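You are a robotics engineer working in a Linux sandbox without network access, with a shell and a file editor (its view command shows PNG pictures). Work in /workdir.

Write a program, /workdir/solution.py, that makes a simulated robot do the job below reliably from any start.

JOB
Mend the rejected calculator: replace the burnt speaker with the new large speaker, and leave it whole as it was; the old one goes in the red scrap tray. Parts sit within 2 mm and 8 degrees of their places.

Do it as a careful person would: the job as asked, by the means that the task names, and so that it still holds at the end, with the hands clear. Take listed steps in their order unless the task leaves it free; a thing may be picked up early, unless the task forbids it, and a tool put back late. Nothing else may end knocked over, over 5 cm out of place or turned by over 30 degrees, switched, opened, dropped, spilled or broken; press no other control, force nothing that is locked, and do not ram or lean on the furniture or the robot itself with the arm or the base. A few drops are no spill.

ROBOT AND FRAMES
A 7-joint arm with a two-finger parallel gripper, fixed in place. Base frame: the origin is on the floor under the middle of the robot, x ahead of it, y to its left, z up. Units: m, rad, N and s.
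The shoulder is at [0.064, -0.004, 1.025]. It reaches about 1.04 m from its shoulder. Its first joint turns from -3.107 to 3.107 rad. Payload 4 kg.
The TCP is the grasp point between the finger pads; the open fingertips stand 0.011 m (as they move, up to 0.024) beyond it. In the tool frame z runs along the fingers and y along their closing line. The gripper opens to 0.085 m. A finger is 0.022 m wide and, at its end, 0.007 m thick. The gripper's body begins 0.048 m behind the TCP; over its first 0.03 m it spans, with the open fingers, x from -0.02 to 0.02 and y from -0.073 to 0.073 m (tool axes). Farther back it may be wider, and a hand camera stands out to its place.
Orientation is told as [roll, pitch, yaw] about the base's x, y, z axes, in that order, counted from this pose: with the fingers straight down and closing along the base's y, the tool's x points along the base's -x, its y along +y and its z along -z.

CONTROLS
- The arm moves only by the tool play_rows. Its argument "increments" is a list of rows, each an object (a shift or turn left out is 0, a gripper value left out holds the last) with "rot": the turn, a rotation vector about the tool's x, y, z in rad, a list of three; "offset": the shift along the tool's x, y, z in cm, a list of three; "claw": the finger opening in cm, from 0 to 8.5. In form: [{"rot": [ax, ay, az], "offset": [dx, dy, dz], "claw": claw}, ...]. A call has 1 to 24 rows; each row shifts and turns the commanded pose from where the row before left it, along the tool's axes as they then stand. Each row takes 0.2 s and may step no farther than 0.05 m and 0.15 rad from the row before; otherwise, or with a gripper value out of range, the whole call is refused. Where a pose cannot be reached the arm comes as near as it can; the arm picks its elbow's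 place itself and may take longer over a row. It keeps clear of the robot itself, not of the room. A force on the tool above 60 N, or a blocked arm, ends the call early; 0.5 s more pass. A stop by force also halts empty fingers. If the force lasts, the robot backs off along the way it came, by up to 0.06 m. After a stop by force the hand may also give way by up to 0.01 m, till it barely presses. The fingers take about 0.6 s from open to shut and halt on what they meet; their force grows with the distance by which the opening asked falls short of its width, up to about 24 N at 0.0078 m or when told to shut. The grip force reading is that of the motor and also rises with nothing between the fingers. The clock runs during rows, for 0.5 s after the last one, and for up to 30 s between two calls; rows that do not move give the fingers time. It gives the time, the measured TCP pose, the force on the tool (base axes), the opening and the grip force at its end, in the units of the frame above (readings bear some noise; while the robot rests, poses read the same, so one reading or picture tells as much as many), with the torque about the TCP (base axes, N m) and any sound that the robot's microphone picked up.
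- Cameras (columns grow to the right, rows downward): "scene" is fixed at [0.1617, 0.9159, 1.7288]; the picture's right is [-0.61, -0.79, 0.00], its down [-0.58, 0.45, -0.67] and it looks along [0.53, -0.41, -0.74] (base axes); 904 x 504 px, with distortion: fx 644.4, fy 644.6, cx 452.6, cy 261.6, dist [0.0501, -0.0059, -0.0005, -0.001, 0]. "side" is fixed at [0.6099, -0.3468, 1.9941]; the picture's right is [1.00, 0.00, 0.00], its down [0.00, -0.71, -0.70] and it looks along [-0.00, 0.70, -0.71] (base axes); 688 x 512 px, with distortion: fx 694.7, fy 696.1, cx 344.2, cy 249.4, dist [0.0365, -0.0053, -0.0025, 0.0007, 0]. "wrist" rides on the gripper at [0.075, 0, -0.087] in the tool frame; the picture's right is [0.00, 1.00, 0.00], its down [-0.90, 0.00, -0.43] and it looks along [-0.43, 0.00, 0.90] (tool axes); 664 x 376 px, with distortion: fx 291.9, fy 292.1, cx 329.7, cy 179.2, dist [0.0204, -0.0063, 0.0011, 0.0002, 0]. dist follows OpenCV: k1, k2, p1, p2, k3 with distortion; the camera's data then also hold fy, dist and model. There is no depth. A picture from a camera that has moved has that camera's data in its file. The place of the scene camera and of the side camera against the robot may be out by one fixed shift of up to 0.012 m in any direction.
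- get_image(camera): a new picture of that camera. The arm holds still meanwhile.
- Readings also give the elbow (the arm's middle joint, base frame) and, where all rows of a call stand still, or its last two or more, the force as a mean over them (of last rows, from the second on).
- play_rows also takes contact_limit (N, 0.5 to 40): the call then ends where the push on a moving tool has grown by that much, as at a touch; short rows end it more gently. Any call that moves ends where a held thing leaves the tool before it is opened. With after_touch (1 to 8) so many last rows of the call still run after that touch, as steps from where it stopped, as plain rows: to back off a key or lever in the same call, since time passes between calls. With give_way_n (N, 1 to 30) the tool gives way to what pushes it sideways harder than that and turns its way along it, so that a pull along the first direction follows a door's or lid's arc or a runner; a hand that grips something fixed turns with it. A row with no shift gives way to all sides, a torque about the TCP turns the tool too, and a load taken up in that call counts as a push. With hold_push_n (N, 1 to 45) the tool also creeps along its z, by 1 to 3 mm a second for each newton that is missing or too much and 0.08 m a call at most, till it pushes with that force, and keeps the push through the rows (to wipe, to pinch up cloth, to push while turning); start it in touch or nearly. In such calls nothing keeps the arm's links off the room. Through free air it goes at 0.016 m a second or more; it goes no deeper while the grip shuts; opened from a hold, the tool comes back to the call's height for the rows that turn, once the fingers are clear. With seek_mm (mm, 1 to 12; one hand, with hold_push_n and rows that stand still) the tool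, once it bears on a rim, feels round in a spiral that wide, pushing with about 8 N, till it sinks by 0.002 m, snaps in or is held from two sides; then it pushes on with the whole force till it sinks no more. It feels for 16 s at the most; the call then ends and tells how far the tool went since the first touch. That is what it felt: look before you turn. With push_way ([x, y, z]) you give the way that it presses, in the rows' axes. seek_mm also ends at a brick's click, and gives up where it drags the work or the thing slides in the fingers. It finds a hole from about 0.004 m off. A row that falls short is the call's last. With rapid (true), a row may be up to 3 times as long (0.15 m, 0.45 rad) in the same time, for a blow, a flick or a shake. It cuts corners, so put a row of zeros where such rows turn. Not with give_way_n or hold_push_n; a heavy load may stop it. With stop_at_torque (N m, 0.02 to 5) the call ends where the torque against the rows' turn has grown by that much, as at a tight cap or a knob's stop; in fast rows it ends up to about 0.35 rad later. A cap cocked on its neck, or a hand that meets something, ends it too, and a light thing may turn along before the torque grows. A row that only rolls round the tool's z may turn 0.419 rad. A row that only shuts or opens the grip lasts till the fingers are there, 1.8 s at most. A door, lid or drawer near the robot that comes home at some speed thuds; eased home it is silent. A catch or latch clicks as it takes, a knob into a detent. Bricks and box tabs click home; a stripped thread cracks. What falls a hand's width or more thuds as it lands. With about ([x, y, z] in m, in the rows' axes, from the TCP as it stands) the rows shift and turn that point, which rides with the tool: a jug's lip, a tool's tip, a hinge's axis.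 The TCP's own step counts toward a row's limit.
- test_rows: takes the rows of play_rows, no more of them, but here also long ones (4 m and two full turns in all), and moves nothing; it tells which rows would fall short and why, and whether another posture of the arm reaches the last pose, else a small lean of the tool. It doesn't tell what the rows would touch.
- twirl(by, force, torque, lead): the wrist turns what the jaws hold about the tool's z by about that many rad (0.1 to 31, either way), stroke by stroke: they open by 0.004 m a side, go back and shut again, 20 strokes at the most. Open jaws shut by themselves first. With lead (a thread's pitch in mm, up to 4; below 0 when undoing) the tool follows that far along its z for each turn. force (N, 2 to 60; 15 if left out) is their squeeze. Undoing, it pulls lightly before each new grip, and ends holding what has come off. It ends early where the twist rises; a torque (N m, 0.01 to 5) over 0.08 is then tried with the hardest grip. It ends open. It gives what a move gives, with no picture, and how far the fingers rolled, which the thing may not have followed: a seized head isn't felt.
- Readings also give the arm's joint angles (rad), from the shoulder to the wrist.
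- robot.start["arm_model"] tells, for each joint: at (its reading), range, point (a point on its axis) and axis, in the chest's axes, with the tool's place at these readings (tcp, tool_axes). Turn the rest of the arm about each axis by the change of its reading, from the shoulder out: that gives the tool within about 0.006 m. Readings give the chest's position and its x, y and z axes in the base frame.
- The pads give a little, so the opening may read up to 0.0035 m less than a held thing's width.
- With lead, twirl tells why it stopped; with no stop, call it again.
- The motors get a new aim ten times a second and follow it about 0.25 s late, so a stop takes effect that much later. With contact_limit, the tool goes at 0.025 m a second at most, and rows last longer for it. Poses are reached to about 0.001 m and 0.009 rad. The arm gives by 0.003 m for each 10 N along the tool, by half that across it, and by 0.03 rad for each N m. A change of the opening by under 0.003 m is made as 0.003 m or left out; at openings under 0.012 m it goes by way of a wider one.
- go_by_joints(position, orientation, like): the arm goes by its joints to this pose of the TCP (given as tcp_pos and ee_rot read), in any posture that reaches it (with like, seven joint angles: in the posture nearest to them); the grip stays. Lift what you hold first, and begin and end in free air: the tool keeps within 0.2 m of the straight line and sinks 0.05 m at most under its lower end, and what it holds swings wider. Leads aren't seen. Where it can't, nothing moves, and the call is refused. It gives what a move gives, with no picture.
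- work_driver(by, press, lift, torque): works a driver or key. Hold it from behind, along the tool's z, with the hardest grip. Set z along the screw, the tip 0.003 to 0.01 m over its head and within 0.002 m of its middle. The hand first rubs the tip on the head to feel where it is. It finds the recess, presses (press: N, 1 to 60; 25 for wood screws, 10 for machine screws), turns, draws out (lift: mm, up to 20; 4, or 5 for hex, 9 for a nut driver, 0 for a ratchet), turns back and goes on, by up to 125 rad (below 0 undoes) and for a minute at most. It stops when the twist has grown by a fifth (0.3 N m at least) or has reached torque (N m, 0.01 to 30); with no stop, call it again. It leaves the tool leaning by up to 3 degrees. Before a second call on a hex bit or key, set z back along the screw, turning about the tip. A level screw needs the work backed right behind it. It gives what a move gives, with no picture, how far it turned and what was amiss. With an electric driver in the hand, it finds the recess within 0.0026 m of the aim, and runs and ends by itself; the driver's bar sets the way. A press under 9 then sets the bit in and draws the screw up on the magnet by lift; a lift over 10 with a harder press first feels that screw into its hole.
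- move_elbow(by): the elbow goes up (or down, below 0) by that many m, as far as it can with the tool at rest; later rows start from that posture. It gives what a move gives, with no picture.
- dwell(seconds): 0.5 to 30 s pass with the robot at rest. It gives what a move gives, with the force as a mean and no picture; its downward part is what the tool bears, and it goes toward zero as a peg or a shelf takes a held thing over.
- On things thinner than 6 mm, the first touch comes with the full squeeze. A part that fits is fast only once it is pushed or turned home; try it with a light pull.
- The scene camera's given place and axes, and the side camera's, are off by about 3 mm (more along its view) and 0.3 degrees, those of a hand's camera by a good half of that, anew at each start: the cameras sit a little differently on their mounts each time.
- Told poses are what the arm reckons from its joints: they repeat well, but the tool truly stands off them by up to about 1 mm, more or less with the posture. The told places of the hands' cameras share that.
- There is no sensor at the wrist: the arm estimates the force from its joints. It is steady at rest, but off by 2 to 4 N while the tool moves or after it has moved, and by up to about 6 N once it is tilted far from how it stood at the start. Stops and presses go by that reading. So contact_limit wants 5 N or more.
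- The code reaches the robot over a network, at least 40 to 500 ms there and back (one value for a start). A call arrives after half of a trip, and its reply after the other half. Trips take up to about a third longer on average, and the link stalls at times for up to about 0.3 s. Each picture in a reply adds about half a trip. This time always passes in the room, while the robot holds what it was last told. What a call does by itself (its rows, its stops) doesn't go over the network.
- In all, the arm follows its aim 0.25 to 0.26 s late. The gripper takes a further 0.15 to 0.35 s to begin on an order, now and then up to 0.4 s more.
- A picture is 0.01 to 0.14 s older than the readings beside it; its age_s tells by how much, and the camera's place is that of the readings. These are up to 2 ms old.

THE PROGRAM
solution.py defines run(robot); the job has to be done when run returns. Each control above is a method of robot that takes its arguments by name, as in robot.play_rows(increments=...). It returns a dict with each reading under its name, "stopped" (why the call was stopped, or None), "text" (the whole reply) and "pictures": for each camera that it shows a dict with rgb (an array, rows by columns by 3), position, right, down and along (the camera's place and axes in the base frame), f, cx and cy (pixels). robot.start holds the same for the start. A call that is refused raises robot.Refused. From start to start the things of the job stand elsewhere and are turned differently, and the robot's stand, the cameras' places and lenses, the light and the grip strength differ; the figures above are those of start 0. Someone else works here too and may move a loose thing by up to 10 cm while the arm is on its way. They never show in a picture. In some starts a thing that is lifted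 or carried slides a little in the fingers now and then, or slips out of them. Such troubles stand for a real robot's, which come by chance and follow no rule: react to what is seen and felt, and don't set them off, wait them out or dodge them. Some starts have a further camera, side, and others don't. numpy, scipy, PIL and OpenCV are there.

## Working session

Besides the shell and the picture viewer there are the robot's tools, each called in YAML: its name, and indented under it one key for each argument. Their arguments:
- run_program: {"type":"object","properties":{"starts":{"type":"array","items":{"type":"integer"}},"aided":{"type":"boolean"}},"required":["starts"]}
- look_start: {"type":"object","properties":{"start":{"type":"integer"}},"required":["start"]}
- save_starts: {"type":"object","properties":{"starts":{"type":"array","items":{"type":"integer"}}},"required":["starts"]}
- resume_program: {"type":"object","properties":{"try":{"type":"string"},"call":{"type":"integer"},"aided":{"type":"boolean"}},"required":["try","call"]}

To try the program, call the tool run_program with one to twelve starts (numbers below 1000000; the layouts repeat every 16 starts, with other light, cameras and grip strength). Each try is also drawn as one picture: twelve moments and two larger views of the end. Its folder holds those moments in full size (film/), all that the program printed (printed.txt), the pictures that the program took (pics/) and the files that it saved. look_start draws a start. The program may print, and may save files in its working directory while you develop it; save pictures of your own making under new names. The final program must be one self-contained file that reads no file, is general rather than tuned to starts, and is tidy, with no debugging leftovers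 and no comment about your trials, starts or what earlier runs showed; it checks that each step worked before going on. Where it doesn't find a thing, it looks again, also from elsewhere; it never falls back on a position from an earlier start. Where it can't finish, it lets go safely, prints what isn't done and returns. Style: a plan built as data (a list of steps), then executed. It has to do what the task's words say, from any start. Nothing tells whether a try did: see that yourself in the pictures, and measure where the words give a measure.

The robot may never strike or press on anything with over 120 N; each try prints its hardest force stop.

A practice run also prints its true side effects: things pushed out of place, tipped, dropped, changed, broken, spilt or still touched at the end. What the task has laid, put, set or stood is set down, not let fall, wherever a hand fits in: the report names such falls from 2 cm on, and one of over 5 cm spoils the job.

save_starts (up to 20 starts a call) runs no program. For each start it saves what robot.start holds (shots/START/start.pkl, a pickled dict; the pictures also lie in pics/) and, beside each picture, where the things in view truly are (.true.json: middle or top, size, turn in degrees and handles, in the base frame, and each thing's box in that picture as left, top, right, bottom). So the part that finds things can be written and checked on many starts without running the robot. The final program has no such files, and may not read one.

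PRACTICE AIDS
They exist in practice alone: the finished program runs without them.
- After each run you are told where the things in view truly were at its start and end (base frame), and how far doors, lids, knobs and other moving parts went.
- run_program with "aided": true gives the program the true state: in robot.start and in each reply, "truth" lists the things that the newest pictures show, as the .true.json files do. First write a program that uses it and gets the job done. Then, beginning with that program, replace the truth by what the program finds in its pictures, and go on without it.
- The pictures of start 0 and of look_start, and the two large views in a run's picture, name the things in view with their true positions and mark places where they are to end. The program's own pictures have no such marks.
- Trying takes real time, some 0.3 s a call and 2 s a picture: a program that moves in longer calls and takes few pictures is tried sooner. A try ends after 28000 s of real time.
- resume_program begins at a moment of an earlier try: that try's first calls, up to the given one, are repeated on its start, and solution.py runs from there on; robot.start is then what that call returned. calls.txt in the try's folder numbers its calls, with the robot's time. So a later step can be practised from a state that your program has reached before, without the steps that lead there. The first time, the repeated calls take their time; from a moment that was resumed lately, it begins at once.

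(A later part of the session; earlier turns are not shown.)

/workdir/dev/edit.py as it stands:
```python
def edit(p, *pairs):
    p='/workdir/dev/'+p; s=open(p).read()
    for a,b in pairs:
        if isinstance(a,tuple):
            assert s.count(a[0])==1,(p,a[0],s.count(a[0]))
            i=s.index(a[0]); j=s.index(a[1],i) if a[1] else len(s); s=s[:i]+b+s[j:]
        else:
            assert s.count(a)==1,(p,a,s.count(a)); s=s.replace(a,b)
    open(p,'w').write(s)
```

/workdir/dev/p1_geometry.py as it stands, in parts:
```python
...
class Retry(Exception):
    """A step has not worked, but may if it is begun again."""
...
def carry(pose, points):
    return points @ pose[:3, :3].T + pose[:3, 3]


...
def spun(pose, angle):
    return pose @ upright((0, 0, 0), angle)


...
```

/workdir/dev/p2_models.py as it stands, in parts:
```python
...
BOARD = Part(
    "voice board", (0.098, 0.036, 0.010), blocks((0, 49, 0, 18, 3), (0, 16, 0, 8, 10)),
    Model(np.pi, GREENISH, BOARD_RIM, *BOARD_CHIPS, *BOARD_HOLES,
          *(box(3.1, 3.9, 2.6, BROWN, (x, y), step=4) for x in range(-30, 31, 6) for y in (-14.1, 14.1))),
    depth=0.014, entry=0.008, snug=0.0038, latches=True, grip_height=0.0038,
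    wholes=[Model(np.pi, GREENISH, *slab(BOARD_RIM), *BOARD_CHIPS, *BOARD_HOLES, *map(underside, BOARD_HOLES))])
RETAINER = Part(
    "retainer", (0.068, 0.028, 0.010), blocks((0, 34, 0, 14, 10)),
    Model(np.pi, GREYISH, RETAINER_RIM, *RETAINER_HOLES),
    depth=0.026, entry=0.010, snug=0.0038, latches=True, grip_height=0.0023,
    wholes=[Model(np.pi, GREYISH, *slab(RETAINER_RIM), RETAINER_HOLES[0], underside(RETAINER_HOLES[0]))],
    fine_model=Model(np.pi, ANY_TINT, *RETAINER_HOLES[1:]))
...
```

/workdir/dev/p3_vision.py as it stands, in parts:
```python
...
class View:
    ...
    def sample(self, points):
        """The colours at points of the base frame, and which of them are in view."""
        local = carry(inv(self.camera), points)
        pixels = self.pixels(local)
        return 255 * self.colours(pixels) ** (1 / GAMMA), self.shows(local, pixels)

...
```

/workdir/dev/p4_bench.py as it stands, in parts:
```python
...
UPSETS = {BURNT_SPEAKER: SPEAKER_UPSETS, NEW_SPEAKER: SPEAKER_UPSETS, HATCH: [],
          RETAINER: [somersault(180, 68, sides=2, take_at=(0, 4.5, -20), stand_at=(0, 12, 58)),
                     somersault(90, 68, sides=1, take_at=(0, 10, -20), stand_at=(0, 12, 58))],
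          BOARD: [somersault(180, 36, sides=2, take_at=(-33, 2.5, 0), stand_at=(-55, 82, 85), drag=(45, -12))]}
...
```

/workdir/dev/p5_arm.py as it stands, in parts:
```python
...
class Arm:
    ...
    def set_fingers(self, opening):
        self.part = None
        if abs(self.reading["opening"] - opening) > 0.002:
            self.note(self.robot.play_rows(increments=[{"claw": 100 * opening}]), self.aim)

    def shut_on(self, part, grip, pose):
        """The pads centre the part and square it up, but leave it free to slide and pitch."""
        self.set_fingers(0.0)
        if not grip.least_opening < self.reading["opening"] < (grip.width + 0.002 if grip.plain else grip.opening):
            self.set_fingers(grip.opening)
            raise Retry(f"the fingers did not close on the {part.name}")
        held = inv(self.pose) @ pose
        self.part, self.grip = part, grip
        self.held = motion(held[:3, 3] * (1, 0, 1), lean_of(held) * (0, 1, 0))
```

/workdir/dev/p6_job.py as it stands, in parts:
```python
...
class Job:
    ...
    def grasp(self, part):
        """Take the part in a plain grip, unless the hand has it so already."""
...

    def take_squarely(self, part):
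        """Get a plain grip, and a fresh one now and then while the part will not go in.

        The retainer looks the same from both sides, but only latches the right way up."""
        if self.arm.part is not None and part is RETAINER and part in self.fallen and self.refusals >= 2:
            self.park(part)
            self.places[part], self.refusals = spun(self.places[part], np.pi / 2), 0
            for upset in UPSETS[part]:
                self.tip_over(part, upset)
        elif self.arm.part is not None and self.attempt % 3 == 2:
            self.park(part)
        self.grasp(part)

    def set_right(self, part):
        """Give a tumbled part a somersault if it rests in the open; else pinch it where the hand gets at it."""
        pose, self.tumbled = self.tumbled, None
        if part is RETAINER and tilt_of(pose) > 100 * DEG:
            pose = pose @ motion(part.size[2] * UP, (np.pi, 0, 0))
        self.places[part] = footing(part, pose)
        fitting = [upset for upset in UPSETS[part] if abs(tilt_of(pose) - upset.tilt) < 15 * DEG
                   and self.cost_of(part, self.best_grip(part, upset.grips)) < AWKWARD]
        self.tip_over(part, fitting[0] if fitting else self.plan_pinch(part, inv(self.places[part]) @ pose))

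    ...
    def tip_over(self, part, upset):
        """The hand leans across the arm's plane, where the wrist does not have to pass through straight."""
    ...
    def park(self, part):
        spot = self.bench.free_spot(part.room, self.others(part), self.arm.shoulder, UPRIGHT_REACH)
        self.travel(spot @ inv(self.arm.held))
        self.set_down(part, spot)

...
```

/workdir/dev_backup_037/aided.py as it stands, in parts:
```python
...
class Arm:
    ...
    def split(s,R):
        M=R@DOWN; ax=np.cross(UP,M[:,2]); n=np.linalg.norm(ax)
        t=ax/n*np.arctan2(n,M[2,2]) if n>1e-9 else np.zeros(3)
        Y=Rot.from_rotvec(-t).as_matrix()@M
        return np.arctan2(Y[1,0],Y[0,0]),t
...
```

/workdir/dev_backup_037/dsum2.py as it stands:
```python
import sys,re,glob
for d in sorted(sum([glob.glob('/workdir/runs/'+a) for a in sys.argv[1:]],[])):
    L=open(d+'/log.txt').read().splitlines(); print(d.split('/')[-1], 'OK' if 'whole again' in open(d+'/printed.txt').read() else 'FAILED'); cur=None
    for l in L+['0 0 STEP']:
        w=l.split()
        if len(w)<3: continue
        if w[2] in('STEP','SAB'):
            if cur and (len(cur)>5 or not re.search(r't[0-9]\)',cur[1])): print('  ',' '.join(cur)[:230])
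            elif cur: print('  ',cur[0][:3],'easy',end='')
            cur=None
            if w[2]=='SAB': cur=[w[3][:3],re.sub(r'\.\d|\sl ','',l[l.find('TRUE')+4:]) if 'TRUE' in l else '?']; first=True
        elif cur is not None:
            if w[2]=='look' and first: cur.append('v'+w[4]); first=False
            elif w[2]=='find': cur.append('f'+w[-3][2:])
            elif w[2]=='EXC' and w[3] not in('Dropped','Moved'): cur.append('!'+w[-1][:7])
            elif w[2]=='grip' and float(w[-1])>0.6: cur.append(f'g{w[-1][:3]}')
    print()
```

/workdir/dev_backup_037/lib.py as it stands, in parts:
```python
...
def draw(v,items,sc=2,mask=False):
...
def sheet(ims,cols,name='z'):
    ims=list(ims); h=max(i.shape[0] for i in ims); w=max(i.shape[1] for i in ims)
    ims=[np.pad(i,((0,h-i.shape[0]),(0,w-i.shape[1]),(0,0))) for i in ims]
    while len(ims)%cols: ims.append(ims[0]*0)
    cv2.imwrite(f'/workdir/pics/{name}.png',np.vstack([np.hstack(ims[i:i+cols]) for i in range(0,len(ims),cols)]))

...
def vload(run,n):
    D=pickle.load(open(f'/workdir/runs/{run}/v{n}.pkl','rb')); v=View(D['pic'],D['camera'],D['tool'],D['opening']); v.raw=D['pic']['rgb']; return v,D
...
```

```bash
cd /workdir; python3 - <<'E'
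exec(open('/workdir/dev/edit.py').read())
edit('p6_job.py',(("    def take_squarely(self","    def set_right"),'''    def take_squarely(self, part):
        """Get a plain grip, and a fresh one while the part will not go in.

        The retainer looks the same from both sides, but only latches the right way up."""
        if self.arm.part is not None and (self.refusals or self.attempt % 3 == 2):
            self.park(part)
            if part is RETAINER and part in self.fallen and self.refusals >= 2:
                self.places[part], self.refusals = spun(self.places[part], np.pi / 2), 0
                for upset in UPSETS[part]:
                    self.tip_over(part, upset)
        self.grasp(part)

'''))
edit('p5_arm.py',(("        self.set_fingers(0.0)\n","        held = inv(self.pose)"),'''        try:
            self.set_fingers(0.0)
            if not grip.least_opening < self.reading["opening"] < (grip.width + 0.002 if grip.plain else grip.opening):
                raise Retry(f"the fingers did not close on the {part.name}")
        except Retry:
            self.set_fingers(grip.opening)
            raise
'''))
E
cat >> dev/x_drop.py <<'E'
ATTEMPTS=40
_print=print
def print(*a,**k):
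    if 'file' in k or str(a[0]).startswith(('Stopped','The calc','calls')): _print(*[str(x)[:70] if 'file' not in k else x for x in a],**k)
E
dev/build.sh harness.py x_drop.py
```

```text
1717 ../solution.py
```

run_program:
  starts: [1,3,8,9,10,11,12,13]
  aided: true

```text
start 1: the program ran to its end; ended at 3398 s after 1300 calls; force stops 0; side effects: none; picture: runs/042_start1/film.png
truly, at the start (base frame, m): large speaker middle [0.623, 0.212, 0.767], turned -28.0 degrees; service hatch middle [0.534, 0.378, 0.804], turned -45.0 degrees; red scrap tray top [0.718, 0.143, 0.764], turned -72.0 degrees; rejected calculator middle [0.534, 0.378, 0.783], turned -45.0 degrees; red reject bin middle [0.212, 0.707, 0.822], turned -45.0 degrees
truly, at the end (base frame, m): large speaker middle [0.534, 0.377, 0.777], turned -179.0 degrees; service hatch middle [0.534, 0.378, 0.804], turned -45.0 degrees; burnt speaker middle [0.715, 0.141, 0.771], turned 62.0 degrees; red scrap tray top [0.718, 0.143, 0.764], turned -72.0 degrees; rejected calculator middle [0.534, 0.378, 0.783], turned -45.0 degrees; marker pen middle [0.714, 0.502, 0.769], turned -39.0 degrees; hand brush middle [0.771, 0.346, 0.799], turned -42.0 degrees; cross screwdriver middle [0.764, 0.552, 0.775], turned -49.0 degrees; scrap tray middle [0.718, 0.143, 0.772], turned -72.0 degrees; pliers middle [0.816, 0.601, 0.768], turned -37.0 degrees; desk fan vanes middle [0.572, 0.771, 1.025], turned to 0.0 degrees (shut 0.0, open 180.0); desk fan speed dial middle [0.544, 0.766, 0.807], turned to 0.0 degrees (shut 0.0, open 120.0); desk fan middle [0.613, 0.779, 0.959], turned -80.0 degrees
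truly, parts that move: desk fan vanes turns from 0 (shut) to 180 (open) degrees: 0 at the start, 0 to 0 on the way, 0 at the end; desk fan speed dial turns from 0 (shut) to 120 (open) degrees: 0 at the start, 0 to 0 on the way, 0 at the end; top drawer unit drawer slides from 0 (shut) to 455 (open) mm: 0 at the start, 0 to 0 on the way, 0 at the end
The calculator has its new speaker and is whole again; the burnt one i
calls 1276 pics 315 t 3398 cpu 1371

start 3: the program ran to its end; ended at 462 s after 381 calls; force stops 0; side effects: none; picture: runs/042_start3/film.png
truly, at the start (base frame, m): large speaker middle [0.562, 0.314, 0.767], turned 135.0 degrees; service hatch middle [0.498, 0.485, 0.804], turned -45.0 degrees; red scrap tray top [0.709, 0.288, 0.764], turned -33.0 degrees; rejected calculator middle [0.498, 0.485, 0.783], turned -45.0 degrees
truly, at the end (base frame, m): large speaker middle [0.498, 0.485, 0.777], turned 135.0 degrees; service hatch middle [0.499, 0.485, 0.804], turned -45.0 degrees; burnt speaker middle [0.709, 0.291, 0.771], turned -32.0 degrees; red scrap tray top [0.709, 0.288, 0.764], turned -33.0 degrees; rejected calculator middle [0.499, 0.485, 0.783], turned -45.0 degrees; marker pen middle [0.679, 0.608, 0.769], turned -39.0 degrees; hand brush middle [0.735, 0.453, 0.799], turned -42.0 degrees; cross screwdriver middle [0.728, 0.658, 0.775], turned -49.0 degrees; scrap tray middle [0.709, 0.288, 0.772], turned -33.0 degrees; pliers middle [0.781, 0.708, 0.768], turned -37.0 degrees; desk fan vanes middle [0.536, 0.878, 1.025], turned to 0.0 degrees (shut 0.0, open 180.0); desk fan speed dial middle [0.508, 0.873, 0.807], turned to 0.0 degrees (shut 0.0, open 120.0); desk fan middle [0.577,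 0.885, 0.959], turned -80.0 degrees
truly, parts that move: desk fan vanes turns from 0 (shut) to 180 (open) degrees: 0 at the start, 0 to 0 on the way, 0 at the end; desk fan speed dial turns from 0 (shut) to 120 (open) degrees: 0 at the start, 0 to 0 on the way, 0 at the end
The calculator has its new speaker and is whole again; the burnt one i
calls 357 pics 78 t 462 cpu 30

start 8: the program ran to its end; ended at 556 s after 388 calls; force stops 0; side effects: none; picture: runs/042_start8/film.png
truly, at the start (base frame, m): large speaker middle [0.543, 0.316, 0.767], turned -105.0 degrees; service hatch middle [0.428, 0.414, 0.804], turned -45.0 degrees; red scrap tray top [0.62, 0.235, 0.764], turned -26.0 degrees; scrap tray middle [0.62, 0.235, 0.772], turned -26.0 degrees
truly, at the end (base frame, m): large speaker middle [0.427, 0.414, 0.777], turned -91.0 degrees; service hatch middle [0.428, 0.413, 0.804], turned -45.0 degrees; burnt speaker middle [0.62, 0.235, 0.771], turned -26.0 degrees; red scrap tray top [0.62, 0.235, 0.764], turned -26.0 degrees; rejected calculator middle [0.428, 0.413, 0.783], turned -45.0 degrees; marker pen middle [0.608, 0.538, 0.769], turned -39.0 degrees; hand brush middle [0.665, 0.382, 0.799], turned -42.0 degrees; scrap tray middle [0.62, 0.235, 0.772], turned -26.0 degrees; cross screwdriver middle [0.657, 0.587, 0.775], turned -49.0 degrees; pliers middle [0.71, 0.637, 0.768], turned -37.0 degrees; desk fan vanes middle [0.466, 0.807, 1.025], turned to 0.0 degrees (shut 0.0, open 180.0); desk fan speed dial middle [0.437, 0.802, 0.807], turned to 0.0 degrees (shut 0.0, open 120.0); desk fan middle [0.507, 0.814, 0.959], turned -80.0 degrees
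truly, parts that move: desk fan vanes turns from 0 (shut) to 180 (open) degrees: 0 at the start, 0 to 0 on the way, 0 at the end; desk fan speed dial turns from 0 (shut) to 120 (open) degrees: 0 at the start, 0 to 0 on the way, 0 at the end; top drawer unit drawer slides from 0 (shut) to 455 (open) mm: 0 at the start, 0 to 0 on the way, 0 at the end
The calculator has its new speaker and is whole again; the burnt one i
calls 364 pics 82 t 556 cpu 96

start 9: the program ran to its end; ended at 511 s after 378 calls; force stops 0; side effects: none; picture: runs/042_start9/film.png
truly, at the start (base frame, m): large speaker middle [0.525, 0.362, 0.767], turned -32.0 degrees; service hatch middle [0.463, 0.52, 0.804], turned -45.0 degrees; red scrap tray top [0.641, 0.405, 0.764], turned -60.0 degrees; rejected calculator middle [0.463, 0.52, 0.783], turned -45.0 degrees
truly, at the end (base frame, m): large speaker middle [0.463, 0.521, 0.777], turned -44.0 degrees; service hatch middle [0.463, 0.52, 0.804], turned -45.0 degrees; burnt speaker middle [0.645, 0.407, 0.771], turned -60.0 degrees; red scrap tray top [0.641, 0.406, 0.764], turned -60.0 degrees; rejected calculator middle [0.463, 0.52, 0.783], turned -45.0 degrees; scrap tray middle [0.641, 0.406, 0.772], turned -60.0 degrees; marker pen middle [0.643, 0.644, 0.769], turned -39.0 degrees; hand brush middle [0.7, 0.488, 0.799], turned -42.0 degrees; cross screwdriver middle [0.693, 0.693, 0.775], turned -49.0 degrees; pliers middle [0.745, 0.743, 0.768], turned -37.0 degrees; desk fan vanes middle [0.501, 0.913, 1.025], turned to 0.0 degrees (shut 0.0, open 180.0); desk fan speed dial middle [0.473, 0.908, 0.807], turned to 0.0 degrees (shut 0.0, open 120.0); desk fan middle [0.542, 0.92, 0.959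], turned -80.0 degrees
truly, parts that move: desk fan vanes turns from 0 (shut) to 180 (open) degrees: 0 at the start, 0 to 0 on the way, 0 at the end; desk fan speed dial turns from 0 (shut) to 120 (open) degrees: 0 at the start, 0 to 0 on the way, 0 at the end
The calculator has its new speaker and is whole again; the burnt one i
calls 354 pics 81 t 511 cpu 74

start 10: the program ran to its end; ended at 931 s after 441 calls; force stops 0; side effects: none; picture: runs/042_start10/film.png
truly, at the start (base frame, m): large speaker middle [0.565, 0.343, 0.767], turned -70.0 degrees; service hatch middle [0.498, 0.485, 0.804], turned -45.0 degrees; red scrap tray top [0.659, 0.272, 0.764], turned -59.0 degrees
truly, at the end (base frame, m): large speaker middle [0.565, 0.343, 0.767], turned -70.0 degrees; speaker retainer middle [0.499, 0.484, 0.779], turned -45.0 degrees; voice board middle [0.248, 0.685, 0.765], turned -46.0 degrees; service hatch middle [0.345, 0.571, 0.768], turned -135.0 degrees; burnt speaker middle [0.498, 0.485, 0.777], turned -45.0 degrees; red scrap tray top [0.659, 0.272, 0.764], turned -59.0 degrees; red reject bin middle [0.176, 0.813, 0.822], turned -45.0 degrees; desk fan speed dial middle [0.508, 0.873, 0.807], turned to 0.0 degrees (shut 0.0, open 120.0); desk fan vanes middle [0.536, 0.878, 1.025], turned to 0.0 degrees (shut 0.0, open 180.0); rejected calculator middle [0.499, 0.484, 0.783], turned -45.0 degrees; desk fan middle [0.577, 0.885, 0.959], turned -80.0 degrees; finished base middle [0.205, 1.12, 0.831], turned -135.0 degrees
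truly, parts that move: desk fan vanes turns from 0 (shut) to 180 (open) degrees: 0 at the start, 0 to 0 on the way, 0 at the end; desk fan speed dial turns from 0 (shut) to 120 (open) degrees: 0 at the start, 0 to 0 on the way, 0 at the end; top drawer unit drawer slides from 0 (shut) to 455 (open) mm: 0 at the start, 0 to 0 on the way, 0 at the end
Stopped, because every attempt failed. Not done: take the voice board 
calls 434 pics 131 t 930 cpu 250

start 11: the program ran to its end; ended at 1105 s after 270 calls; force stops 0; side effects: none; picture: runs/042_start11/film.png
truly, at the start (base frame, m): large speaker middle [0.553, 0.381, 0.767], turned -6.0 degrees; service hatch middle [0.498, 0.555, 0.804], turned -45.0 degrees; red scrap tray top [0.696, 0.406, 0.764], turned -71.0 degrees
truly, at the end (base frame, m): large speaker middle [0.553, 0.381, 0.767], turned -6.0 degrees; speaker retainer middle [0.498, 0.556, 0.779], turned -45.0 degrees; voice board middle [0.374, 0.633, 0.774], turned -124.0 degrees; service hatch middle [0.346, 0.639, 0.768], turned -135.0 degrees; burnt speaker middle [0.498, 0.556, 0.777], turned -45.0 degrees; red scrap tray top [0.696, 0.406, 0.764], turned -71.0 degrees; rejected calculator middle [0.498, 0.556, 0.783], turned -45.0 degrees; red reject bin middle [0.176, 0.884, 0.822], turned -45.0 degrees; marker pen middle [0.679, 0.679, 0.769], turned -39.0 degrees; desk fan vanes middle [0.536, 0.948, 1.025], turned to 0.0 degrees (shut 0.0, open 180.0); desk fan speed dial middle [0.508, 0.943, 0.807], turned to 0.0 degrees (shut 0.0, open 120.0); desk fan middle [0.577, 0.956, 0.959], turned -80.0 degrees; cross screwdriver middle [0.728, 0.729, 0.775], turned -49.0 degrees; hand brush middle [0.735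, 0.523, 0.799], turned -42.0 degrees; scrap tray middle [0.696, 0.406, 0.772], turned -71.0 degrees
truly, parts that move: desk fan vanes turns from 0 (shut) to 180 (open) degrees: 0 at the start, 0 to 0 on the way, 0 at the end; desk fan speed dial turns from 0 (shut) to 120 (open) degrees: 0 at the start, 0 to 0 on the way, 0 at the end; top drawer unit drawer slides from 0 (shut) to 455 (open) mm: 0 at the start, 0 to 0 on the way, 0 at the end
Stopped, because every attempt failed. Not done: take the voice board 
calls 245 pics 81 t 1105 cpu 696

start 12: the program ran to its end; ended at 946 s after 269 calls; force stops 0; side effects: none; picture: runs/042_start12/film.png
truly, at the start (base frame, m): large speaker middle [0.523, 0.384, 0.767], turned -47.0 degrees; service hatch middle [0.569, 0.485, 0.804], turned -45.0 degrees; red scrap tray top [0.678, 0.358, 0.764], turned -38.0 degrees
truly, at the end (base frame, m): large speaker middle [0.523, 0.384, 0.767], turned -47.0 degrees; speaker retainer middle [0.569, 0.485, 0.779], turned -45.0 degrees; voice board middle [0.569, 0.485, 0.791], turned -45.0 degrees; service hatch middle [0.455, 0.54, 0.787], turned -109.0 degrees; burnt speaker middle [0.569, 0.485, 0.777], turned -45.0 degrees; red scrap tray top [0.678, 0.358, 0.764], turned -38.0 degrees; rejected calculator middle [0.569, 0.485, 0.783], turned -45.0 degrees; scrap tray middle [0.678, 0.358, 0.772], turned -38.0 degrees; marker pen middle [0.749, 0.608, 0.769], turned -39.0 degrees; red reject bin middle [0.247, 0.813, 0.822], turned -45.0 degrees; desk fan vanes middle [0.607, 0.878, 1.025], turned to 0.0 degrees (shut 0.0, open 180.0); desk fan speed dial middle [0.579, 0.873, 0.807], turned to 0.0 degrees (shut 0.0, open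 120.0); cross screwdriver middle [0.799, 0.658, 0.775], turned -49.0 degrees; desk fan middle [0.648, 0.885, 0.959], turned -80.0 degrees; hand brush middle [0.806, 0.453, 0.799], turned -42.0 degrees
truly, parts that move: desk fan vanes turns from 0 (shut) to 180 (open) degrees: 0 at the start, 0 to 0 on the way, 0 at the end; desk fan speed dial turns from 0 (shut) to 120 (open) degrees: 0 at the start, 0 to 0 on the way, 0 at the end; top drawer unit drawer slides from 0 (shut) to 455 (open) mm: 0 at the start, 0 to 0 on the way, 0 at the end
Stopped, because every attempt failed. Not done: take the hatch off; t
calls 254 pics 89 t 946 cpu 472

start 13: the program ran to its end; ended at 511 s after 333 calls; force stops 0; side effects: none; picture: runs/042_start13/film.png
truly, at the start (base frame, m): large speaker middle [0.495, 0.362, 0.767], turned -90.0 degrees; service hatch middle [0.392, 0.449, 0.804], turned -45.0 degrees; red scrap tray top [0.562, 0.278, 0.764], turned 25.0 degrees; scrap tray middle [0.562, 0.278, 0.772], turned 25.0 degrees; rejected calculator middle [0.392, 0.449, 0.783], turned -45.0 degrees; hand brush middle [0.629, 0.417, 0.799], turned -42.0 degrees
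truly, at the end (base frame, m): large speaker middle [0.393, 0.449, 0.777], turned -90.0 degrees; service hatch middle [0.392, 0.449, 0.804], turned -45.0 degrees; burnt speaker middle [0.562, 0.279, 0.771], turned -65.0 degrees; red scrap tray top [0.562, 0.278, 0.764], turned 25.0 degrees; rejected calculator middle [0.392, 0.449, 0.783], turned -45.0 degrees; marker pen middle [0.573, 0.573, 0.769], turned -39.0 degrees; hand brush middle [0.629, 0.417, 0.799], turned -42.0 degrees; scrap tray middle [0.562, 0.278, 0.772], turned 25.0 degrees; cross screwdriver middle [0.622, 0.622, 0.775], turned -49.0 degrees; pliers middle [0.675, 0.672, 0.768], turned -37.0 degrees; desk fan vanes middle [0.43, 0.842, 1.025], turned to 0.0 degrees (shut 0.0, open 180.0); desk fan speed dial middle [0.402, 0.837, 0.807], turned to 0.0 degrees (shut 0.0, open 120.0); desk fan middle [0.471, 0.85, 0.959], turned -80.0 degrees
truly, parts that move: desk fan vanes turns from 0 (shut) to 180 (open) degrees: 0 at the start, 0 to 0 on the way, 0 at the end; desk fan speed dial turns from 0 (shut) to 120 (open) degrees: 0 at the start, 0 to 0 on the way, 0 at the end; top drawer unit drawer slides from 0 (shut) to 455 (open) mm: 0 at the start, 0 to 0 on the way, 0 at the end
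The calculator has its new speaker and is whole again; the burnt one i
calls 309 pics 74 t 511 cpu 31
```

```bash
cd /workdir; python3 dev/dsum2.py '042*'; for s in 10 11 12; do echo == $s; awk '/SAB/{p=1} p' runs/042_start$s/log.txt | grep -v " arm \|look\|casefit\|case  " | tail -n +1 | awk '/SAB/{c=0} c++<16' | tail -18 | cut -c1-170; done
```

```text
042_start1 OK
   hat easy   voi easy   ret (-119,25,-35 y-64  t6) v26 i7/6:79 G29(0.6,0.1)
   bur (196,-16,-38 y79  t180) v37 i173/180:76 G36(0.0,0.6) i130/131:76 G36(0.0,0.2)
   new (109,-25,-38 y160  t180) v69 i176/180:81 G36(0.0,0.3) i129/130:81 G36(0.0,0.2) !377ped_in_row_10: i129/130:80 G36(0.0,1.5) !406_met_something i129/130:80 G29(0.6,0.1) i173/180:72 G36(0.0,0.2) i175/180:74 G36(0.0,0.2) !520ingers_did_not i173/180:83 G36(0.0,0.2) !549_met_something i172/180:81 G36(0.0,0.2) i123/130:73 G29(0.6,0
   ret (-39,13,-7 y-18  t29) v287 i30/29:92 G29(0.6,0.0)
   voi easy   hat easy
042_start10 FAILED
   hat easy   voi (-88,-17,-9 y-34  t36) v18 i37/36:68 G34(0.6,0.0)

042_start11 FAILED
   hat (-94,-26,-7 y-49  t31) v10 i32/31:74 G44(0.6,0.0)
   voi (-143,-32,-30 y-79  t23) v23 i24/23:76 !11871033_is_not_a i25/23:79 !12574011_is_not_a i25/23:79 !13246633_is_not_a i25/23:81 !13994717_is_not_a i24/23:75 !14615498_is_not_a i24/23:75 !15322756_is_not_a i24/23:74 !16065542_is_not_a i25/23:79 !16778525_is_not_a i23/23:76 !17410352_is_not_a i25/23:78 !18171144_is_not_a i24/23:

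042_start12 FAILED
   hat (-119,-40,-19 y-64 t35) v10 i36/35:81 !5275873_is_not_a i36/35:81 !6648559_is_not_a i36/35:83 !8054322_is_not_a i36/35:80 !9652876_is_not_a i36/35:81 !11048452_is_not_a i36/35:82 !12694467_is_not_a i36/35:80 !14201979_is_not_a i36/35:80 !15639459_is_not_a i36/35:81 !17206242_is_not_a i36/35:84 !18805647_is_not_a i36/35:84 !2

042_start13 OK
   hat easy   voi easy   ret easy   bur easy   new easy   ret easy   voi easy   hat easy
042_start3 OK
   hat easy   voi easy   ret easy   bur easy   new easy   ret easy   voi easy   hat easy
042_start8 OK
   hat easy   voi easy   ret easy   bur (12,-14,-26 y-41  t0) v33 i0/0:64 G36(0.6,0.1)
   new easy   ret (40,-15,-9 y-16  t29) v54 i30/29:89 G29(0.6,0.0)
   voi easy   hat easy
042_start9 OK
   hat easy   voi easy   ret easy   bur (28,18,-20 y-5  t27) v34 i28/27:74 G30(0.6,0.1)
   new easy   ret easy   voi easy   hat easy
== 10
 64  106.9  resight hatch True (-169.8,-47.5,-40.0 y-89.8 l-0.0,0.0)  TRUE(-168.8,-47.4,-38.6 y-89.9  t0)
 64  106.9 STEP take the voice board out
 80  126.5 SAB voice board 3 13  TRUE(-88.2,-17.6,-9.6 y-34.9  t36)
 80  126.5 EXC Dropped the voice board slipped out of the fingers
 85  135.2  settle (-102.9,-45.8,-40.0 y-45.5 l-0.0,0.0) m 0.07 s 0.96
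 85  135.2  find (-85.6,-18.1,-8.7 y150.1 l-0.9,-36.2) m 0.83 s 0.57
 85  135.2  resight voice board False (-85.6,-18.1,-8.7 y-29.9 l-0.9,-36.2)  TRUE(-88.2,-17.6,-9.6 y-34.9  t36)
 85  135.2 EXC Moved the voice board is not where it was
 93  151.9  inspect (-86.1,-18.2,-7.7 y-35.6  t37 m 0.68 s 0.83  TRUE(-88.2,-17.6,-9.6 y-34.9  t36)
 93  151.9 EXC Moved the voice board lies awkwardly
 95  183.1  grip voice board (-65.5,-33.9,5.0 y-37.3 l1.3,7.6) w 34 op 40 odd 0.69 awk 0.07
102  199.1  sink 16.3
110  208.9  settle (-280.3,-53.6,-40.0 y1.8 l-0.0,0.0) m 0.05 s 0.99
110  208.9  find (-318.3,-36.0,-40.0 y179.4 l-0.0,0.0) m 0.87 s 1.00
110  208.9  resight voice board False (-318.3,-36.0,-40.0 y-0.6 l-0.0,0.0)  TRUE(-318.0,-35.5,-38.6 y-0.9  t0)
110  208.9 EXC Moved the voice board is not where it was
112  212.5  settle (-318.2,-36.0,-40.0 y-0.6 l-0.0,0.0) m 0.74 s 0.98
112  212.5  find (-318.2,-36.0,-40.0 y179.4 l-0.0,0.0) m 0.74 s 0.98
== 11
 74  158.7 EXC Moved the hatch is not where it was
 76  161.1  settle (-195.7,-58.7,-40.0 y0.1 l-0.0,0.0) m 0.99 s 0.82
105  200.3 SAB voice board 7 13  TRUE(-143.4,-32.4,-30.0 y-79.0  t23)
105  200.3 EXC Dropped the voice board slipped out of the fingers
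110  209.8  settle (-192.1,-85.0,-40.0 y-73.0 l-0.0,0.0) m 0.00 s 1.00
110  209.8  find (-144.9,-32.9,-30.0 y101.6 l-1.7,22.2) m 0.88 s 1.00
110  209.8  resight voice board False (-144.9,-32.9,-30.0 y-78.4 l-1.7,22.2)  TRUE(-143.4,-32.4,-30.0 y-79.0  t23)
110  209.8 EXC Moved the voice board is not where it was
118  227.3  inspect (-144.9,-32.9,-29.4 y101.0  t24 m 0.76 s 0.83  TRUE(-143.4,-32.4,-30.0 y-79.0  t23)
118  227.3 EXC Moved the voice board lies awkwardly
118  227.3 EXC Refused 10.407728032371033 is not a number from 0 to 8.5
125  274.5  inspect (-144.8,-33.0,-29.5 y101.0  t25 m 0.79 s 0.83  TRUE(-143.4,-32.4,-30.0 y-79.0  t23)
125  274.5 EXC Moved the voice board lies awkwardly
125  274.5 EXC Refused 10.437687333574011 is not a number from 0 to 8.5
132  321.4  inspect (-144.7,-32.9,-29.2 y-79.0  t25 m 0.79 s 0.83  TRUE(-143.4,-32.4,-30.0 y-79.0  t23)
132  321.4 EXC Moved the voice board lies awkwardly
132  321.4 EXC Refused 10.399973892546633 is not a number from 0 to 8.5
139  368.2  inspect (-144.8,-32.9,-29.5 y-79.0  t25 m 0.81 s 0.83  TRUE(-143.4,-32.4,-30.0 y-79.0  t23)
== 12
 37   71.4 SAB hatch 7 13  TRUE(-119.8,-40.8,-19.7 y-64.1 t35)
 37   71.4 EXC Dropped the hatch slipped out of the fingers
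 42   81.8  settle (-135.3,-39.7,13.4 y-71.0 l4.7,4.8) m 0.21 s 0.76
 42   81.8  find (-111.1,-41.7,-38.6 y115.8 l8.7,-17.0) m 0.63 s 0.88
 46   90.5  find (-114.9,-39.6,-19.3 y116.0 l14.9,-31.0) m 0.91 s 1.00
 46   90.5  resight hatch False (-114.9,-39.6,-19.3 y-64.0 l14.9,-31.0)  TRUE(-119.8,-40.8,-19.7 y-64.1 t35)
 46   90.5 EXC Moved the hatch is not where it was
 52  103.1  inspect (-115.3,-39.9,-18.8 y-64.1 t36 m 0.81 s 0.69  TRUE(-119.8,-40.8,-19.7 y-64.1 t35)
 52  103.1 EXC Moved the hatch lies awkwardly
 52  103.1 EXC Refused 11.501112031075873 is not a number from 0 to 8.5
 56  143.7  settle (-107.0,-42.1,-40.0 y25.6 l0.0,0.0) m 0.07 s 0.77
 56  143.7  find (-78.4,-148.4,-2.1 y-179.8 l0.3,-0.9) m 0.36 s 1.00
 60  149.9  find (-114.8,-39.6,-19.3 y116.0 l14.9,-31.2) m 0.91 s 1.00
 60  149.9  resight hatch False (-114.8,-39.6,-19.3 y116.0 l14.9,-31.2)  TRUE(-119.8,-40.8,-19.7 y-64.1 t35)
 60  149.9 EXC Moved the hatch is not where it was
 66  162.5  inspect (-115.3,-39.7,-18.8 y-64.0 t36 m 0.81 s 0.69  TRUE(-119.8,-40.8,-19.7 y-64.1 t35)
```

```bash
cd /workdir; awk '$1>=110 && $1<=150' runs/042_start10/log.txt | grep -v "casefit\|case  " | cut -c1-190 | sed 's/q7.*dev -*[0-9.]*//' | head -60; grep EXC runs/042_start10/log.txt | cut -c12-100 | sort | uniq -c
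```

```text
110  208.9    look wrist 22
110  208.9  settle (-280.3,-53.6,-40.0 y1.8 l-0.0,0.0) m 0.05 s 0.99
110  208.9  find (-318.3,-36.0,-40.0 y179.4 l-0.0,0.0) m 0.87 s 1.00
110  208.9  resight voice board False (-318.3,-36.0,-40.0 y-0.6 l-0.0,0.0)  TRUE(-318.0,-35.5,-38.6 y-0.9  t0)
110  208.9 EXC Moved the voice board is not where it was
111  212.5    arm (-318.7,-36.6,23.8 y-0.5 l-0.0,-0.1) lag -1.2 F[ 1.5  1.  -0.3] op 26.9   
112  212.5    look wrist 23
112  212.5  settle (-318.2,-36.0,-40.0 y-0.6 l-0.0,0.0) m 0.74 s 0.98
112  212.5  find (-318.2,-36.0,-40.0 y179.4 l-0.0,0.0) m 0.74 s 0.98
112  212.5  resight voice board True (-318.2,-36.0,-40.0 y-0.6 l-0.0,0.0)  TRUE(-318.0,-35.5,-38.6 y-0.9  t0)
113  217.2    arm (-317.5,-35.6,-21.1 y-0.5 l-0.0,-0.1) lag -0.9 F[2.4 1.7 0.5] op 26.9   
114  217.2    look wrist 24
114  217.2  settle (-317.5,-36.2,-40.0 y-0.5 l-0.0,0.0) m 0.00 s 0.79
114  217.2  find (-277.5,43.3,-40.0 y69.7 l-0.0,0.0) m 0.12 s 0.70
115  221.0    arm (-317.5,-35.7,-20.9 y-0.5 l-0.0,-0.1) lag -0.2 F[2.5 1.7 0.6] op 84.8   
116  223.0    arm (-318.7,-35.5,45.5 y-0.5 l-0.0,-0.3) lag 0.5 F[0.8 0.4 0.4] op 84.8   
117  225.6    arm (-318.7,-36.2,89.8 y55.0 l1.8,0.8) lag -0.2 F[ 0.5  0.5 -1.2] op 84.8   
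118  225.6    look wrist 25
118  225.6  find (-318.3,-36.0,-40.0 y179.4 l-0.0,0.0) m 0.76 s 1.00
118  225.6  resight voice board False (-318.3,-36.0,-40.0 y-0.6 l-0.0,0.0)  TRUE(-318.0,-35.5,-38.6 y-0.9  t0)
118  225.6 EXC Moved the voice board is not where it was
119  230.6    arm (-318.6,-36.2,89.7 y54.9 l1.8,0.8) lag -0.2 F[ 0.1  0.5 -1.3] op 27.2   
120  233.1    arm (-317.8,-35.6,25.2 y-0.5 l-0.0,-0.4) lag 0.2 F[0.8 0.3 0.5] op 27.2   
121  233.1    look wrist 26
121  233.1  settle (-318.3,-36.2,-40.0 y-0.7 l-0.0,0.0) m 0.75 s 1.00
121  233.1  find (-318.3,-36.2,-40.0 y179.3 l-0.0,0.0) m 0.75 s 1.00
121  233.1  resight voice board True (-318.3,-36.2,-40.0 y-0.7 l-0.0,0.0)  TRUE(-318.0,-35.5,-38.6 y-0.9  t0)
122  238.0    arm (-317.8,-36.7,-20.6 y-0.4 l-0.0,-0.4) lag -0.4 F[0.9 0.9 0.4] op 27.2   
123  238.0    look wrist 27
123  238.0  settle (-317.8,-35.9,-40.0 y-0.7 l-0.0,0.0) m 0.00 s 0.79
123  238.0  find (-282.0,-8.6,-40.0 y74.6 l-0.0,0.0) m 0.19 s 0.50
124  241.7    arm (-317.8,-36.6,-20.4 y-0.4 l-0.0,-0.4) lag 0.0 F[0.9 0.8 0.4] op 84.8   
125  243.5    arm (-318.0,-35.8,45.5 y-0.4 l-0.0,-0.4) lag 0.5 F[ 0.1 -0.2  0.4] op 84.8   
126  246.0    arm (-318.8,-36.6,89.3 y55.0 l1.7,0.7) lag -0.7 F[ 1.7  1.1 -1.1] op 84.8   
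127  246.0    look wrist 28
127  246.0  find (-318.4,-36.0,-40.0 y179.4 l-0.0,0.0) m 0.73 s 1.00
127  246.0  resight voice board False (-318.4,-36.0,-40.0 y-0.6 l-0.0,0.0)  TRUE(-318.0,-35.5,-38.6 y-0.9  t0)
127  246.0 EXC Moved the voice board is not where it was
128  251.1    arm (-318.8,-36.5,89.5 y54.9 l1.7,0.7) lag -0.1 F[ 1.8  1.  -1.1] op 27.5   
129  253.7    arm (-318.6,-36.7,25.1 y-0.4 l-0.1,-0.2) lag 0.1 F[ 0.8  0.7 -0.1] op 27.5   
130  253.7    look wrist 29
130  253.7  settle (-318.0,-36.1,-40.0 y-0.6 l-0.0,0.0) m 0.74 s 1.00
130  253.7  find (-318.0,-36.1,-40.0 y179.4 l-0.0,0.0) m 0.75 s 1.00
130  253.7  resight voice board True (-318.0,-36.1,-40.0 y-0.6 l-0.0,0.0)  TRUE(-318.0,-35.5,-38.6 y-0.9  t0)
131  258.6    arm (-317.9,-36.5,-20.7 y-0.4 l-0.1,-0.2) lag -0.5 F[ 0.7  1.7 -0.1] op 27.5   
132  258.6    look wrist 30
132  258.6  settle (-317.6,-35.8,-40.0 y-0.6 l-0.0,0.0) m 0.00 s 0.80
132  258.6  find (-284.2,-10.5,-40.0 y80.4 l-0.0,0.0) m 0.15 s 0.51
133  262.3    arm (-317.9,-36.3,-20.3 y-0.4 l-0.1,-0.2) lag 0.2 F[0.7 1.7 0.1] op 84.8   
134  264.1    arm (-317.4,-36.2,45.2 y-0.4 l-0.1,-0.2) lag 0.2 F[1.6 1.  1.2] op 84.8   
135  266.7    arm (-318.6,-35.5,90.0 y55.0 l1.8,0.7) lag 0.0 F[1.5 0.7 0.1] op 84.8   
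136  266.7    look wrist 31
136  266.7  find (-318.3,-35.8,-40.0 y179.5 l-0.0,0.0) m 0.79 s 1.00
136  266.7  resight voice board False (-318.3,-35.8,-40.0 y-0.5 l-0.0,0.0)  TRUE(-318.0,-35.5,-38.6 y-0.9  t0)
136  266.7 EXC Moved the voice board is not where it was
137  271.8    arm (-318.5,-35.5,89.7 y54.9 l1.8,0.6) lag -0.3 F[ 1.5  0.5 -0.2] op 26.9   
138  274.4    arm (-317.7,-35.8,25.4 y-0.5 l-0.0,-0.4) lag 0.4 F[2.5 0.8 1.1] op 26.9   
139  274.4    look wrist 32
139  274.4  settle (-318.1,-36.1,-40.0 y-0.6 l-0.0,0.0) m 0.74 s 1.00
139  274.4  find (-318.1,-36.1,-40.0 y179.4 l-0.0,0.0) m 0.74 s 1.00
      1 EXC Dropped the hatch slipped out of the fingers
      1 EXC Dropped the voice board slipped out of the fingers
      1 EXC Moved the hatch is not where it was
     38 EXC Moved the voice board is not where it was
      1 EXC Moved the voice board lies awkwardly
      1 EXC Retry out of reach, approached as far as the arm can
```

```bash
cd /workdir; awk '$1>=290 && $1<=760' runs/042_start1/log.txt | grep " grip \|inspect\|EXC R\|EXC D\|sink" | cut -c1-150 | head -60
```

```text
291  620.5  sink 1.3
300  629.1  grip new speaker (181.2,-55.4,-34.3 y17.4 l-0.0,0.0) w 18 op 29 plain 0.00 awk 0.05
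303  634.0 EXC Dropped the new speaker slipped out of the fingers
329  713.4  inspect (108.7,-25.2,-23.9 y6.6  t176 m 0.81 s 0.46  TRUE(109.1,-25.0,-38.8 y160.9  t180)
331  735.2  grip new speaker (108.3,-25.2,-35.2 y174.7 l1.8,19.9) w 36 op 47 odd 0.00 awk 0.30
344  760.6  sink 7.7
373  843.4  inspect (-282.4,51.0,-23.4 y-109.2  t129 m 0.81 s 0.49  TRUE(-288.8,51.6,-34.8 y-23.1  t130)
376  869.0  grip new speaker (-282.0,50.9,-32.2 y-6.0 l-2.1,-19.9) w 36 op 47 odd 0.00 awk 0.28
377  872.7 EXC Retry stopped in row 10: the force on the tool changed by as much as was asked; the commanded pose now lies on the row's line, as far a
402  949.2  inspect (-282.6,50.9,-22.9 y-109.3  t129 m 0.80 s 0.49  TRUE(-288.8,51.6,-34.8 y-23.1  t130)
405  974.8  grip new speaker (-282.1,50.8,-31.7 y-6.1 l-2.1,-19.9) w 36 op 47 odd 0.00 awk 1.58
406  978.5 EXC Retry the fingers met something over the new speaker
431 1055.3  inspect (-282.6,50.8,-23.1 y-109.2  t129 m 0.80 s 0.49  TRUE(-288.8,51.6,-34.8 y-23.1  t130)
433 1087.2  grip new speaker (-283.6,50.4,-35.9 y-61.2 l0.1,0.0) w 29 op 35 odd 0.65 awk 0.13
442 1105.4  sink 15.0
472 1189.0  inspect (-296.6,70.4,-24.3 y105.4  t173 m 0.72 s 0.49  TRUE(-297.2,71.4,-38.8 y-86.1  t180)
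474 1210.8  grip new speaker (-296.7,70.0,-36.1 y-109.4 l-18.9,6.6) w 36 op 47 odd 0.00 awk 0.26
486 1232.8  sink 7.6
515 1312.5  inspect (-295.6,54.2,-24.4 y-104.7  t175 m 0.74 s 0.49  TRUE(-297.2,54.5,-38.8 y12.9  t180)
517 1333.1  grip new speaker (-295.9,53.9,-35.9 y-133.2 l-14.6,13.7) w 36 op 47 odd 0.00 awk 0.23
520 1339.5 EXC Retry the fingers did not close on the new speaker
546 1423.1  inspect (-327.6,128.0,-23.6 y-98.1  t173 m 0.83 s 0.49  TRUE(-328.2,128.1,-38.8 y60.9  t180)
548 1442.2  grip new speaker (-328.1,127.8,-35.4 y-152.6 l-9.2,17.8) w 36 op 47 odd 0.00 awk 0.28
549 1445.9 EXC Retry the fingers met something over the new speaker
577 1528.7  inspect (-327.6,128.2,-23.7 y-44.5  t172 m 0.81 s 0.49  TRUE(-328.2,128.1,-38.8 y60.9  t180)
579 1548.2  grip new speaker (-328.0,128.4,-35.5 y159.9 l6.9,18.8) w 36 op 47 odd 0.00 awk 0.28
593 1576.5  sink 7.6
622 1659.2  inspect (-282.2,50.1,-21.7 y-85.1  t123 m 0.73 s 0.49  TRUE(-290.2,50.2,-34.8 y-100.1  t130)
624 1688.1  grip new speaker (-282.7,49.1,-38.4 y-53.9 l0.1,0.0) w 29 op 35 odd 0.65 awk 0.14
633 1706.1  sink 14.9
663 1789.1  inspect (-299.3,66.1,-24.1 y-26.2  t173 m 0.73 s 0.49  TRUE(-300.0,67.2,-38.8 y-158.1  t180)
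665 1809.2  grip new speaker (-299.6,66.4,-35.8 y133.7 l14.5,13.8) w 36 op 47 odd 0.00 awk 0.23
677 1833.9  sink 9.1
706 1913.8  inspect (-284.4,46.6,-23.1 y-81.1  t130 m 0.89 s 0.49  TRUE(-290.2,48.8,-33.8 y68.9  t131)
708 1936.9  grip new speaker (-284.0,46.5,-32.2 y-22.2 l-7.6,-18.5) w 36 op 47 odd 0.00 awk 0.30
709 1940.0 EXC Retry stopped in row 8: the force on the tool changed by as much as was asked; the commanded pose now lies on the row's line, as far al
734 2019.2  inspect (-284.5,46.5,-23.3 y-145.9  t130 m 0.90 s 0.49  TRUE(-290.2,48.8,-33.8 y68.9  t131)
736 2043.6  grip new speaker (-284.0,46.4,-32.5 y-22.1 l-7.5,-18.5) w 36 op 47 odd 0.00 awk 1.60
737 2046.8 EXC Retry stopped in row 8: the force on the tool changed by as much as was asked; the commanded pose now lies on the row's line, as far al
```

```bash
cd /workdir; cat > dev/w7.py <<'E'
exec(open('/workdir/dev/u9.py').read())
ims=[]
for n in (23,24):
    v,D=vload('042_start10',n); P=D['places']['voice board']; ims.append(draw(v,[(BOARD.model,P)],sc=1))
    c,sh=v.sample(carry(P,BOARD.model.surface)); r,g,_=c[sh].T; print(np.percentile((r-g)/(r+g+1),(10,50,90)))
ims.append(cv2.imread(sorted(glob.glob('/workdir/runs/042_start1/film/*'))[3])[:376,:664])
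import re
L=open('/workdir/runs/042_start1/log.txt').read().splitlines()
n=[int(l.split()[4]) for l in L if l.split()[2]=='look' and int(l.split()[0])<=373][-1]
for m in (n-2,n-1,n):
    v,D=vload('042_start1',m); ims.append(draw(v,[],sc=1))
sheet(ims,2)
E
python3 dev/w7.py; awk '$1>=373 && $1<=378' runs/042_start1/log.txt | cut -c1-170;  awk '$1>=404 && $1<=407' runs/042_start1/log.txt | cut -c1-170; awk '$1>=516 && $1<=520' runs/042_start1/log.txt | cut -c1-170
```

```text
[-0.31 -0.05  0.55]
[-0.32  0.56  0.88]
373  843.4    look wrist 88
373  843.4  inspect (-282.4,51.0,-23.4 y-109.2  t129 m 0.81 s 0.49  TRUE(-288.8,51.6,-34.8 y-23.1  t130)
373  843.4 EXC Moved the new speaker lies awkwardly
374  862.4    arm (-281.2,50.7,50.3 y172.5 l0.2,-0.0) lag 0.4 F[ 0.2 -2.2 -1.2] op 47.2 q7 -2.06 dev -0.04  
375  867.9    arm (-305.2,53.4,34.8 y-14.6 l4.4,-16.8) lag 0.6 F[-0.1 -1.7 -1.8] op 47.2 q7 0.78 dev -0.19  
376  869.0    arm (-305.6,53.5,33.8 y-7.4 l4.1,-17.5) lag 0.2 F[-1.5 -2.5 -0.6] op 47.2 q7 0.92 dev -0.17  
376  869.0  grip new speaker (-282.0,50.9,-32.2 y-6.0 l-2.1,-19.9) w 36 op 47 odd 0.00 awk 0.28
377  872.7    arm (-286.6,52.2,-22.2 y-6.9 l1.3,-18.1) lag 0.0 F[-2.9  0.6  2.1] op 47.2 q7 0.93 dev -0.20  stopped in row 10: the force on the tool changed by as much as
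377  872.7 EXC Retry stopped in row 10: the force on the tool changed by as much as was asked; the commanded pose now lies on the row's line, as far along as the tool got
378  874.2    arm (-286.1,52.0,23.9 y-7.1 l2.0,-17.6) lag -1.1 F[ 0.7 -1.9 -1.3] op 47.2 q7 0.95 dev -0.18  
404  973.8    arm (-304.6,53.7,34.7 y-14.6 l4.0,-16.9) lag -0.0 F[ 1.  -0.6  0.3] op 46.7 q7 0.78 dev -0.19  
405  974.8    arm (-305.3,54.3,33.8 y-7.6 l4.0,-17.4) lag -0.2 F[ 0.1 -2.3 -0.3] op 46.7 q7 0.91 dev -0.18  
405  974.8  grip new speaker (-282.1,50.8,-31.7 y-6.1 l-2.1,-19.9) w 36 op 47 odd 0.00 awk 1.58
406  978.5    arm (-285.4,53.0,-25.1 y-6.7 l0.9,-18.1) lag 6.6 F[-2.2 -0.3  7.3] op 46.7 q7 0.94 dev -0.20  
406  978.5 EXC Retry the fingers met something over the new speaker
407  980.0    arm (-282.2,50.9,25.1 y-7.0 l1.4,-18.7) lag 0.1 F[ 1.  -0.8 -0.5] op 46.7 q7 0.96 dev -0.17  
516 1330.4    arm (-295.3,55.1,50.2 y173.4 l0.1,0.1) lag 0.0 F[-0.4 -2.1 -0.8] op 47.2 q7 -2.26 dev -0.25  
517 1333.1    arm (-279.0,70.9,30.1 y-132.4 l-5.3,16.5) lag 0.2 F[-1.7 -2.  -0.1] op 47.2 q7 -1.12 dev -0.08  
517 1333.1  grip new speaker (-295.9,53.9,-35.9 y-133.2 l-14.6,13.7) w 36 op 47 odd 0.00 awk 0.23
518 1336.8    arm (-296.0,54.6,-35.0 y-133.1 l-8.6,15.6) lag 0.9 F[-0.5 -1.4  2.5] op 47.2 q7 -1.15 dev -0.07  
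519 1338.1    arm (-294.7,54.7,-35.0 y-133.3 l-8.7,15.3) lag 0.4 F[ 0.2 -4.4  4.2] op 0.0 q7 -1.15 dev -0.06  
520 1339.5    arm (-296.6,54.1,-35.0 y-133.2 l-8.7,15.9) lag 0.4 F[-1.9 -1.2  3.8] op 46.7 q7 -1.15 dev -0.07  
520 1339.5 EXC Retry the fingers did not close on the new speaker
```

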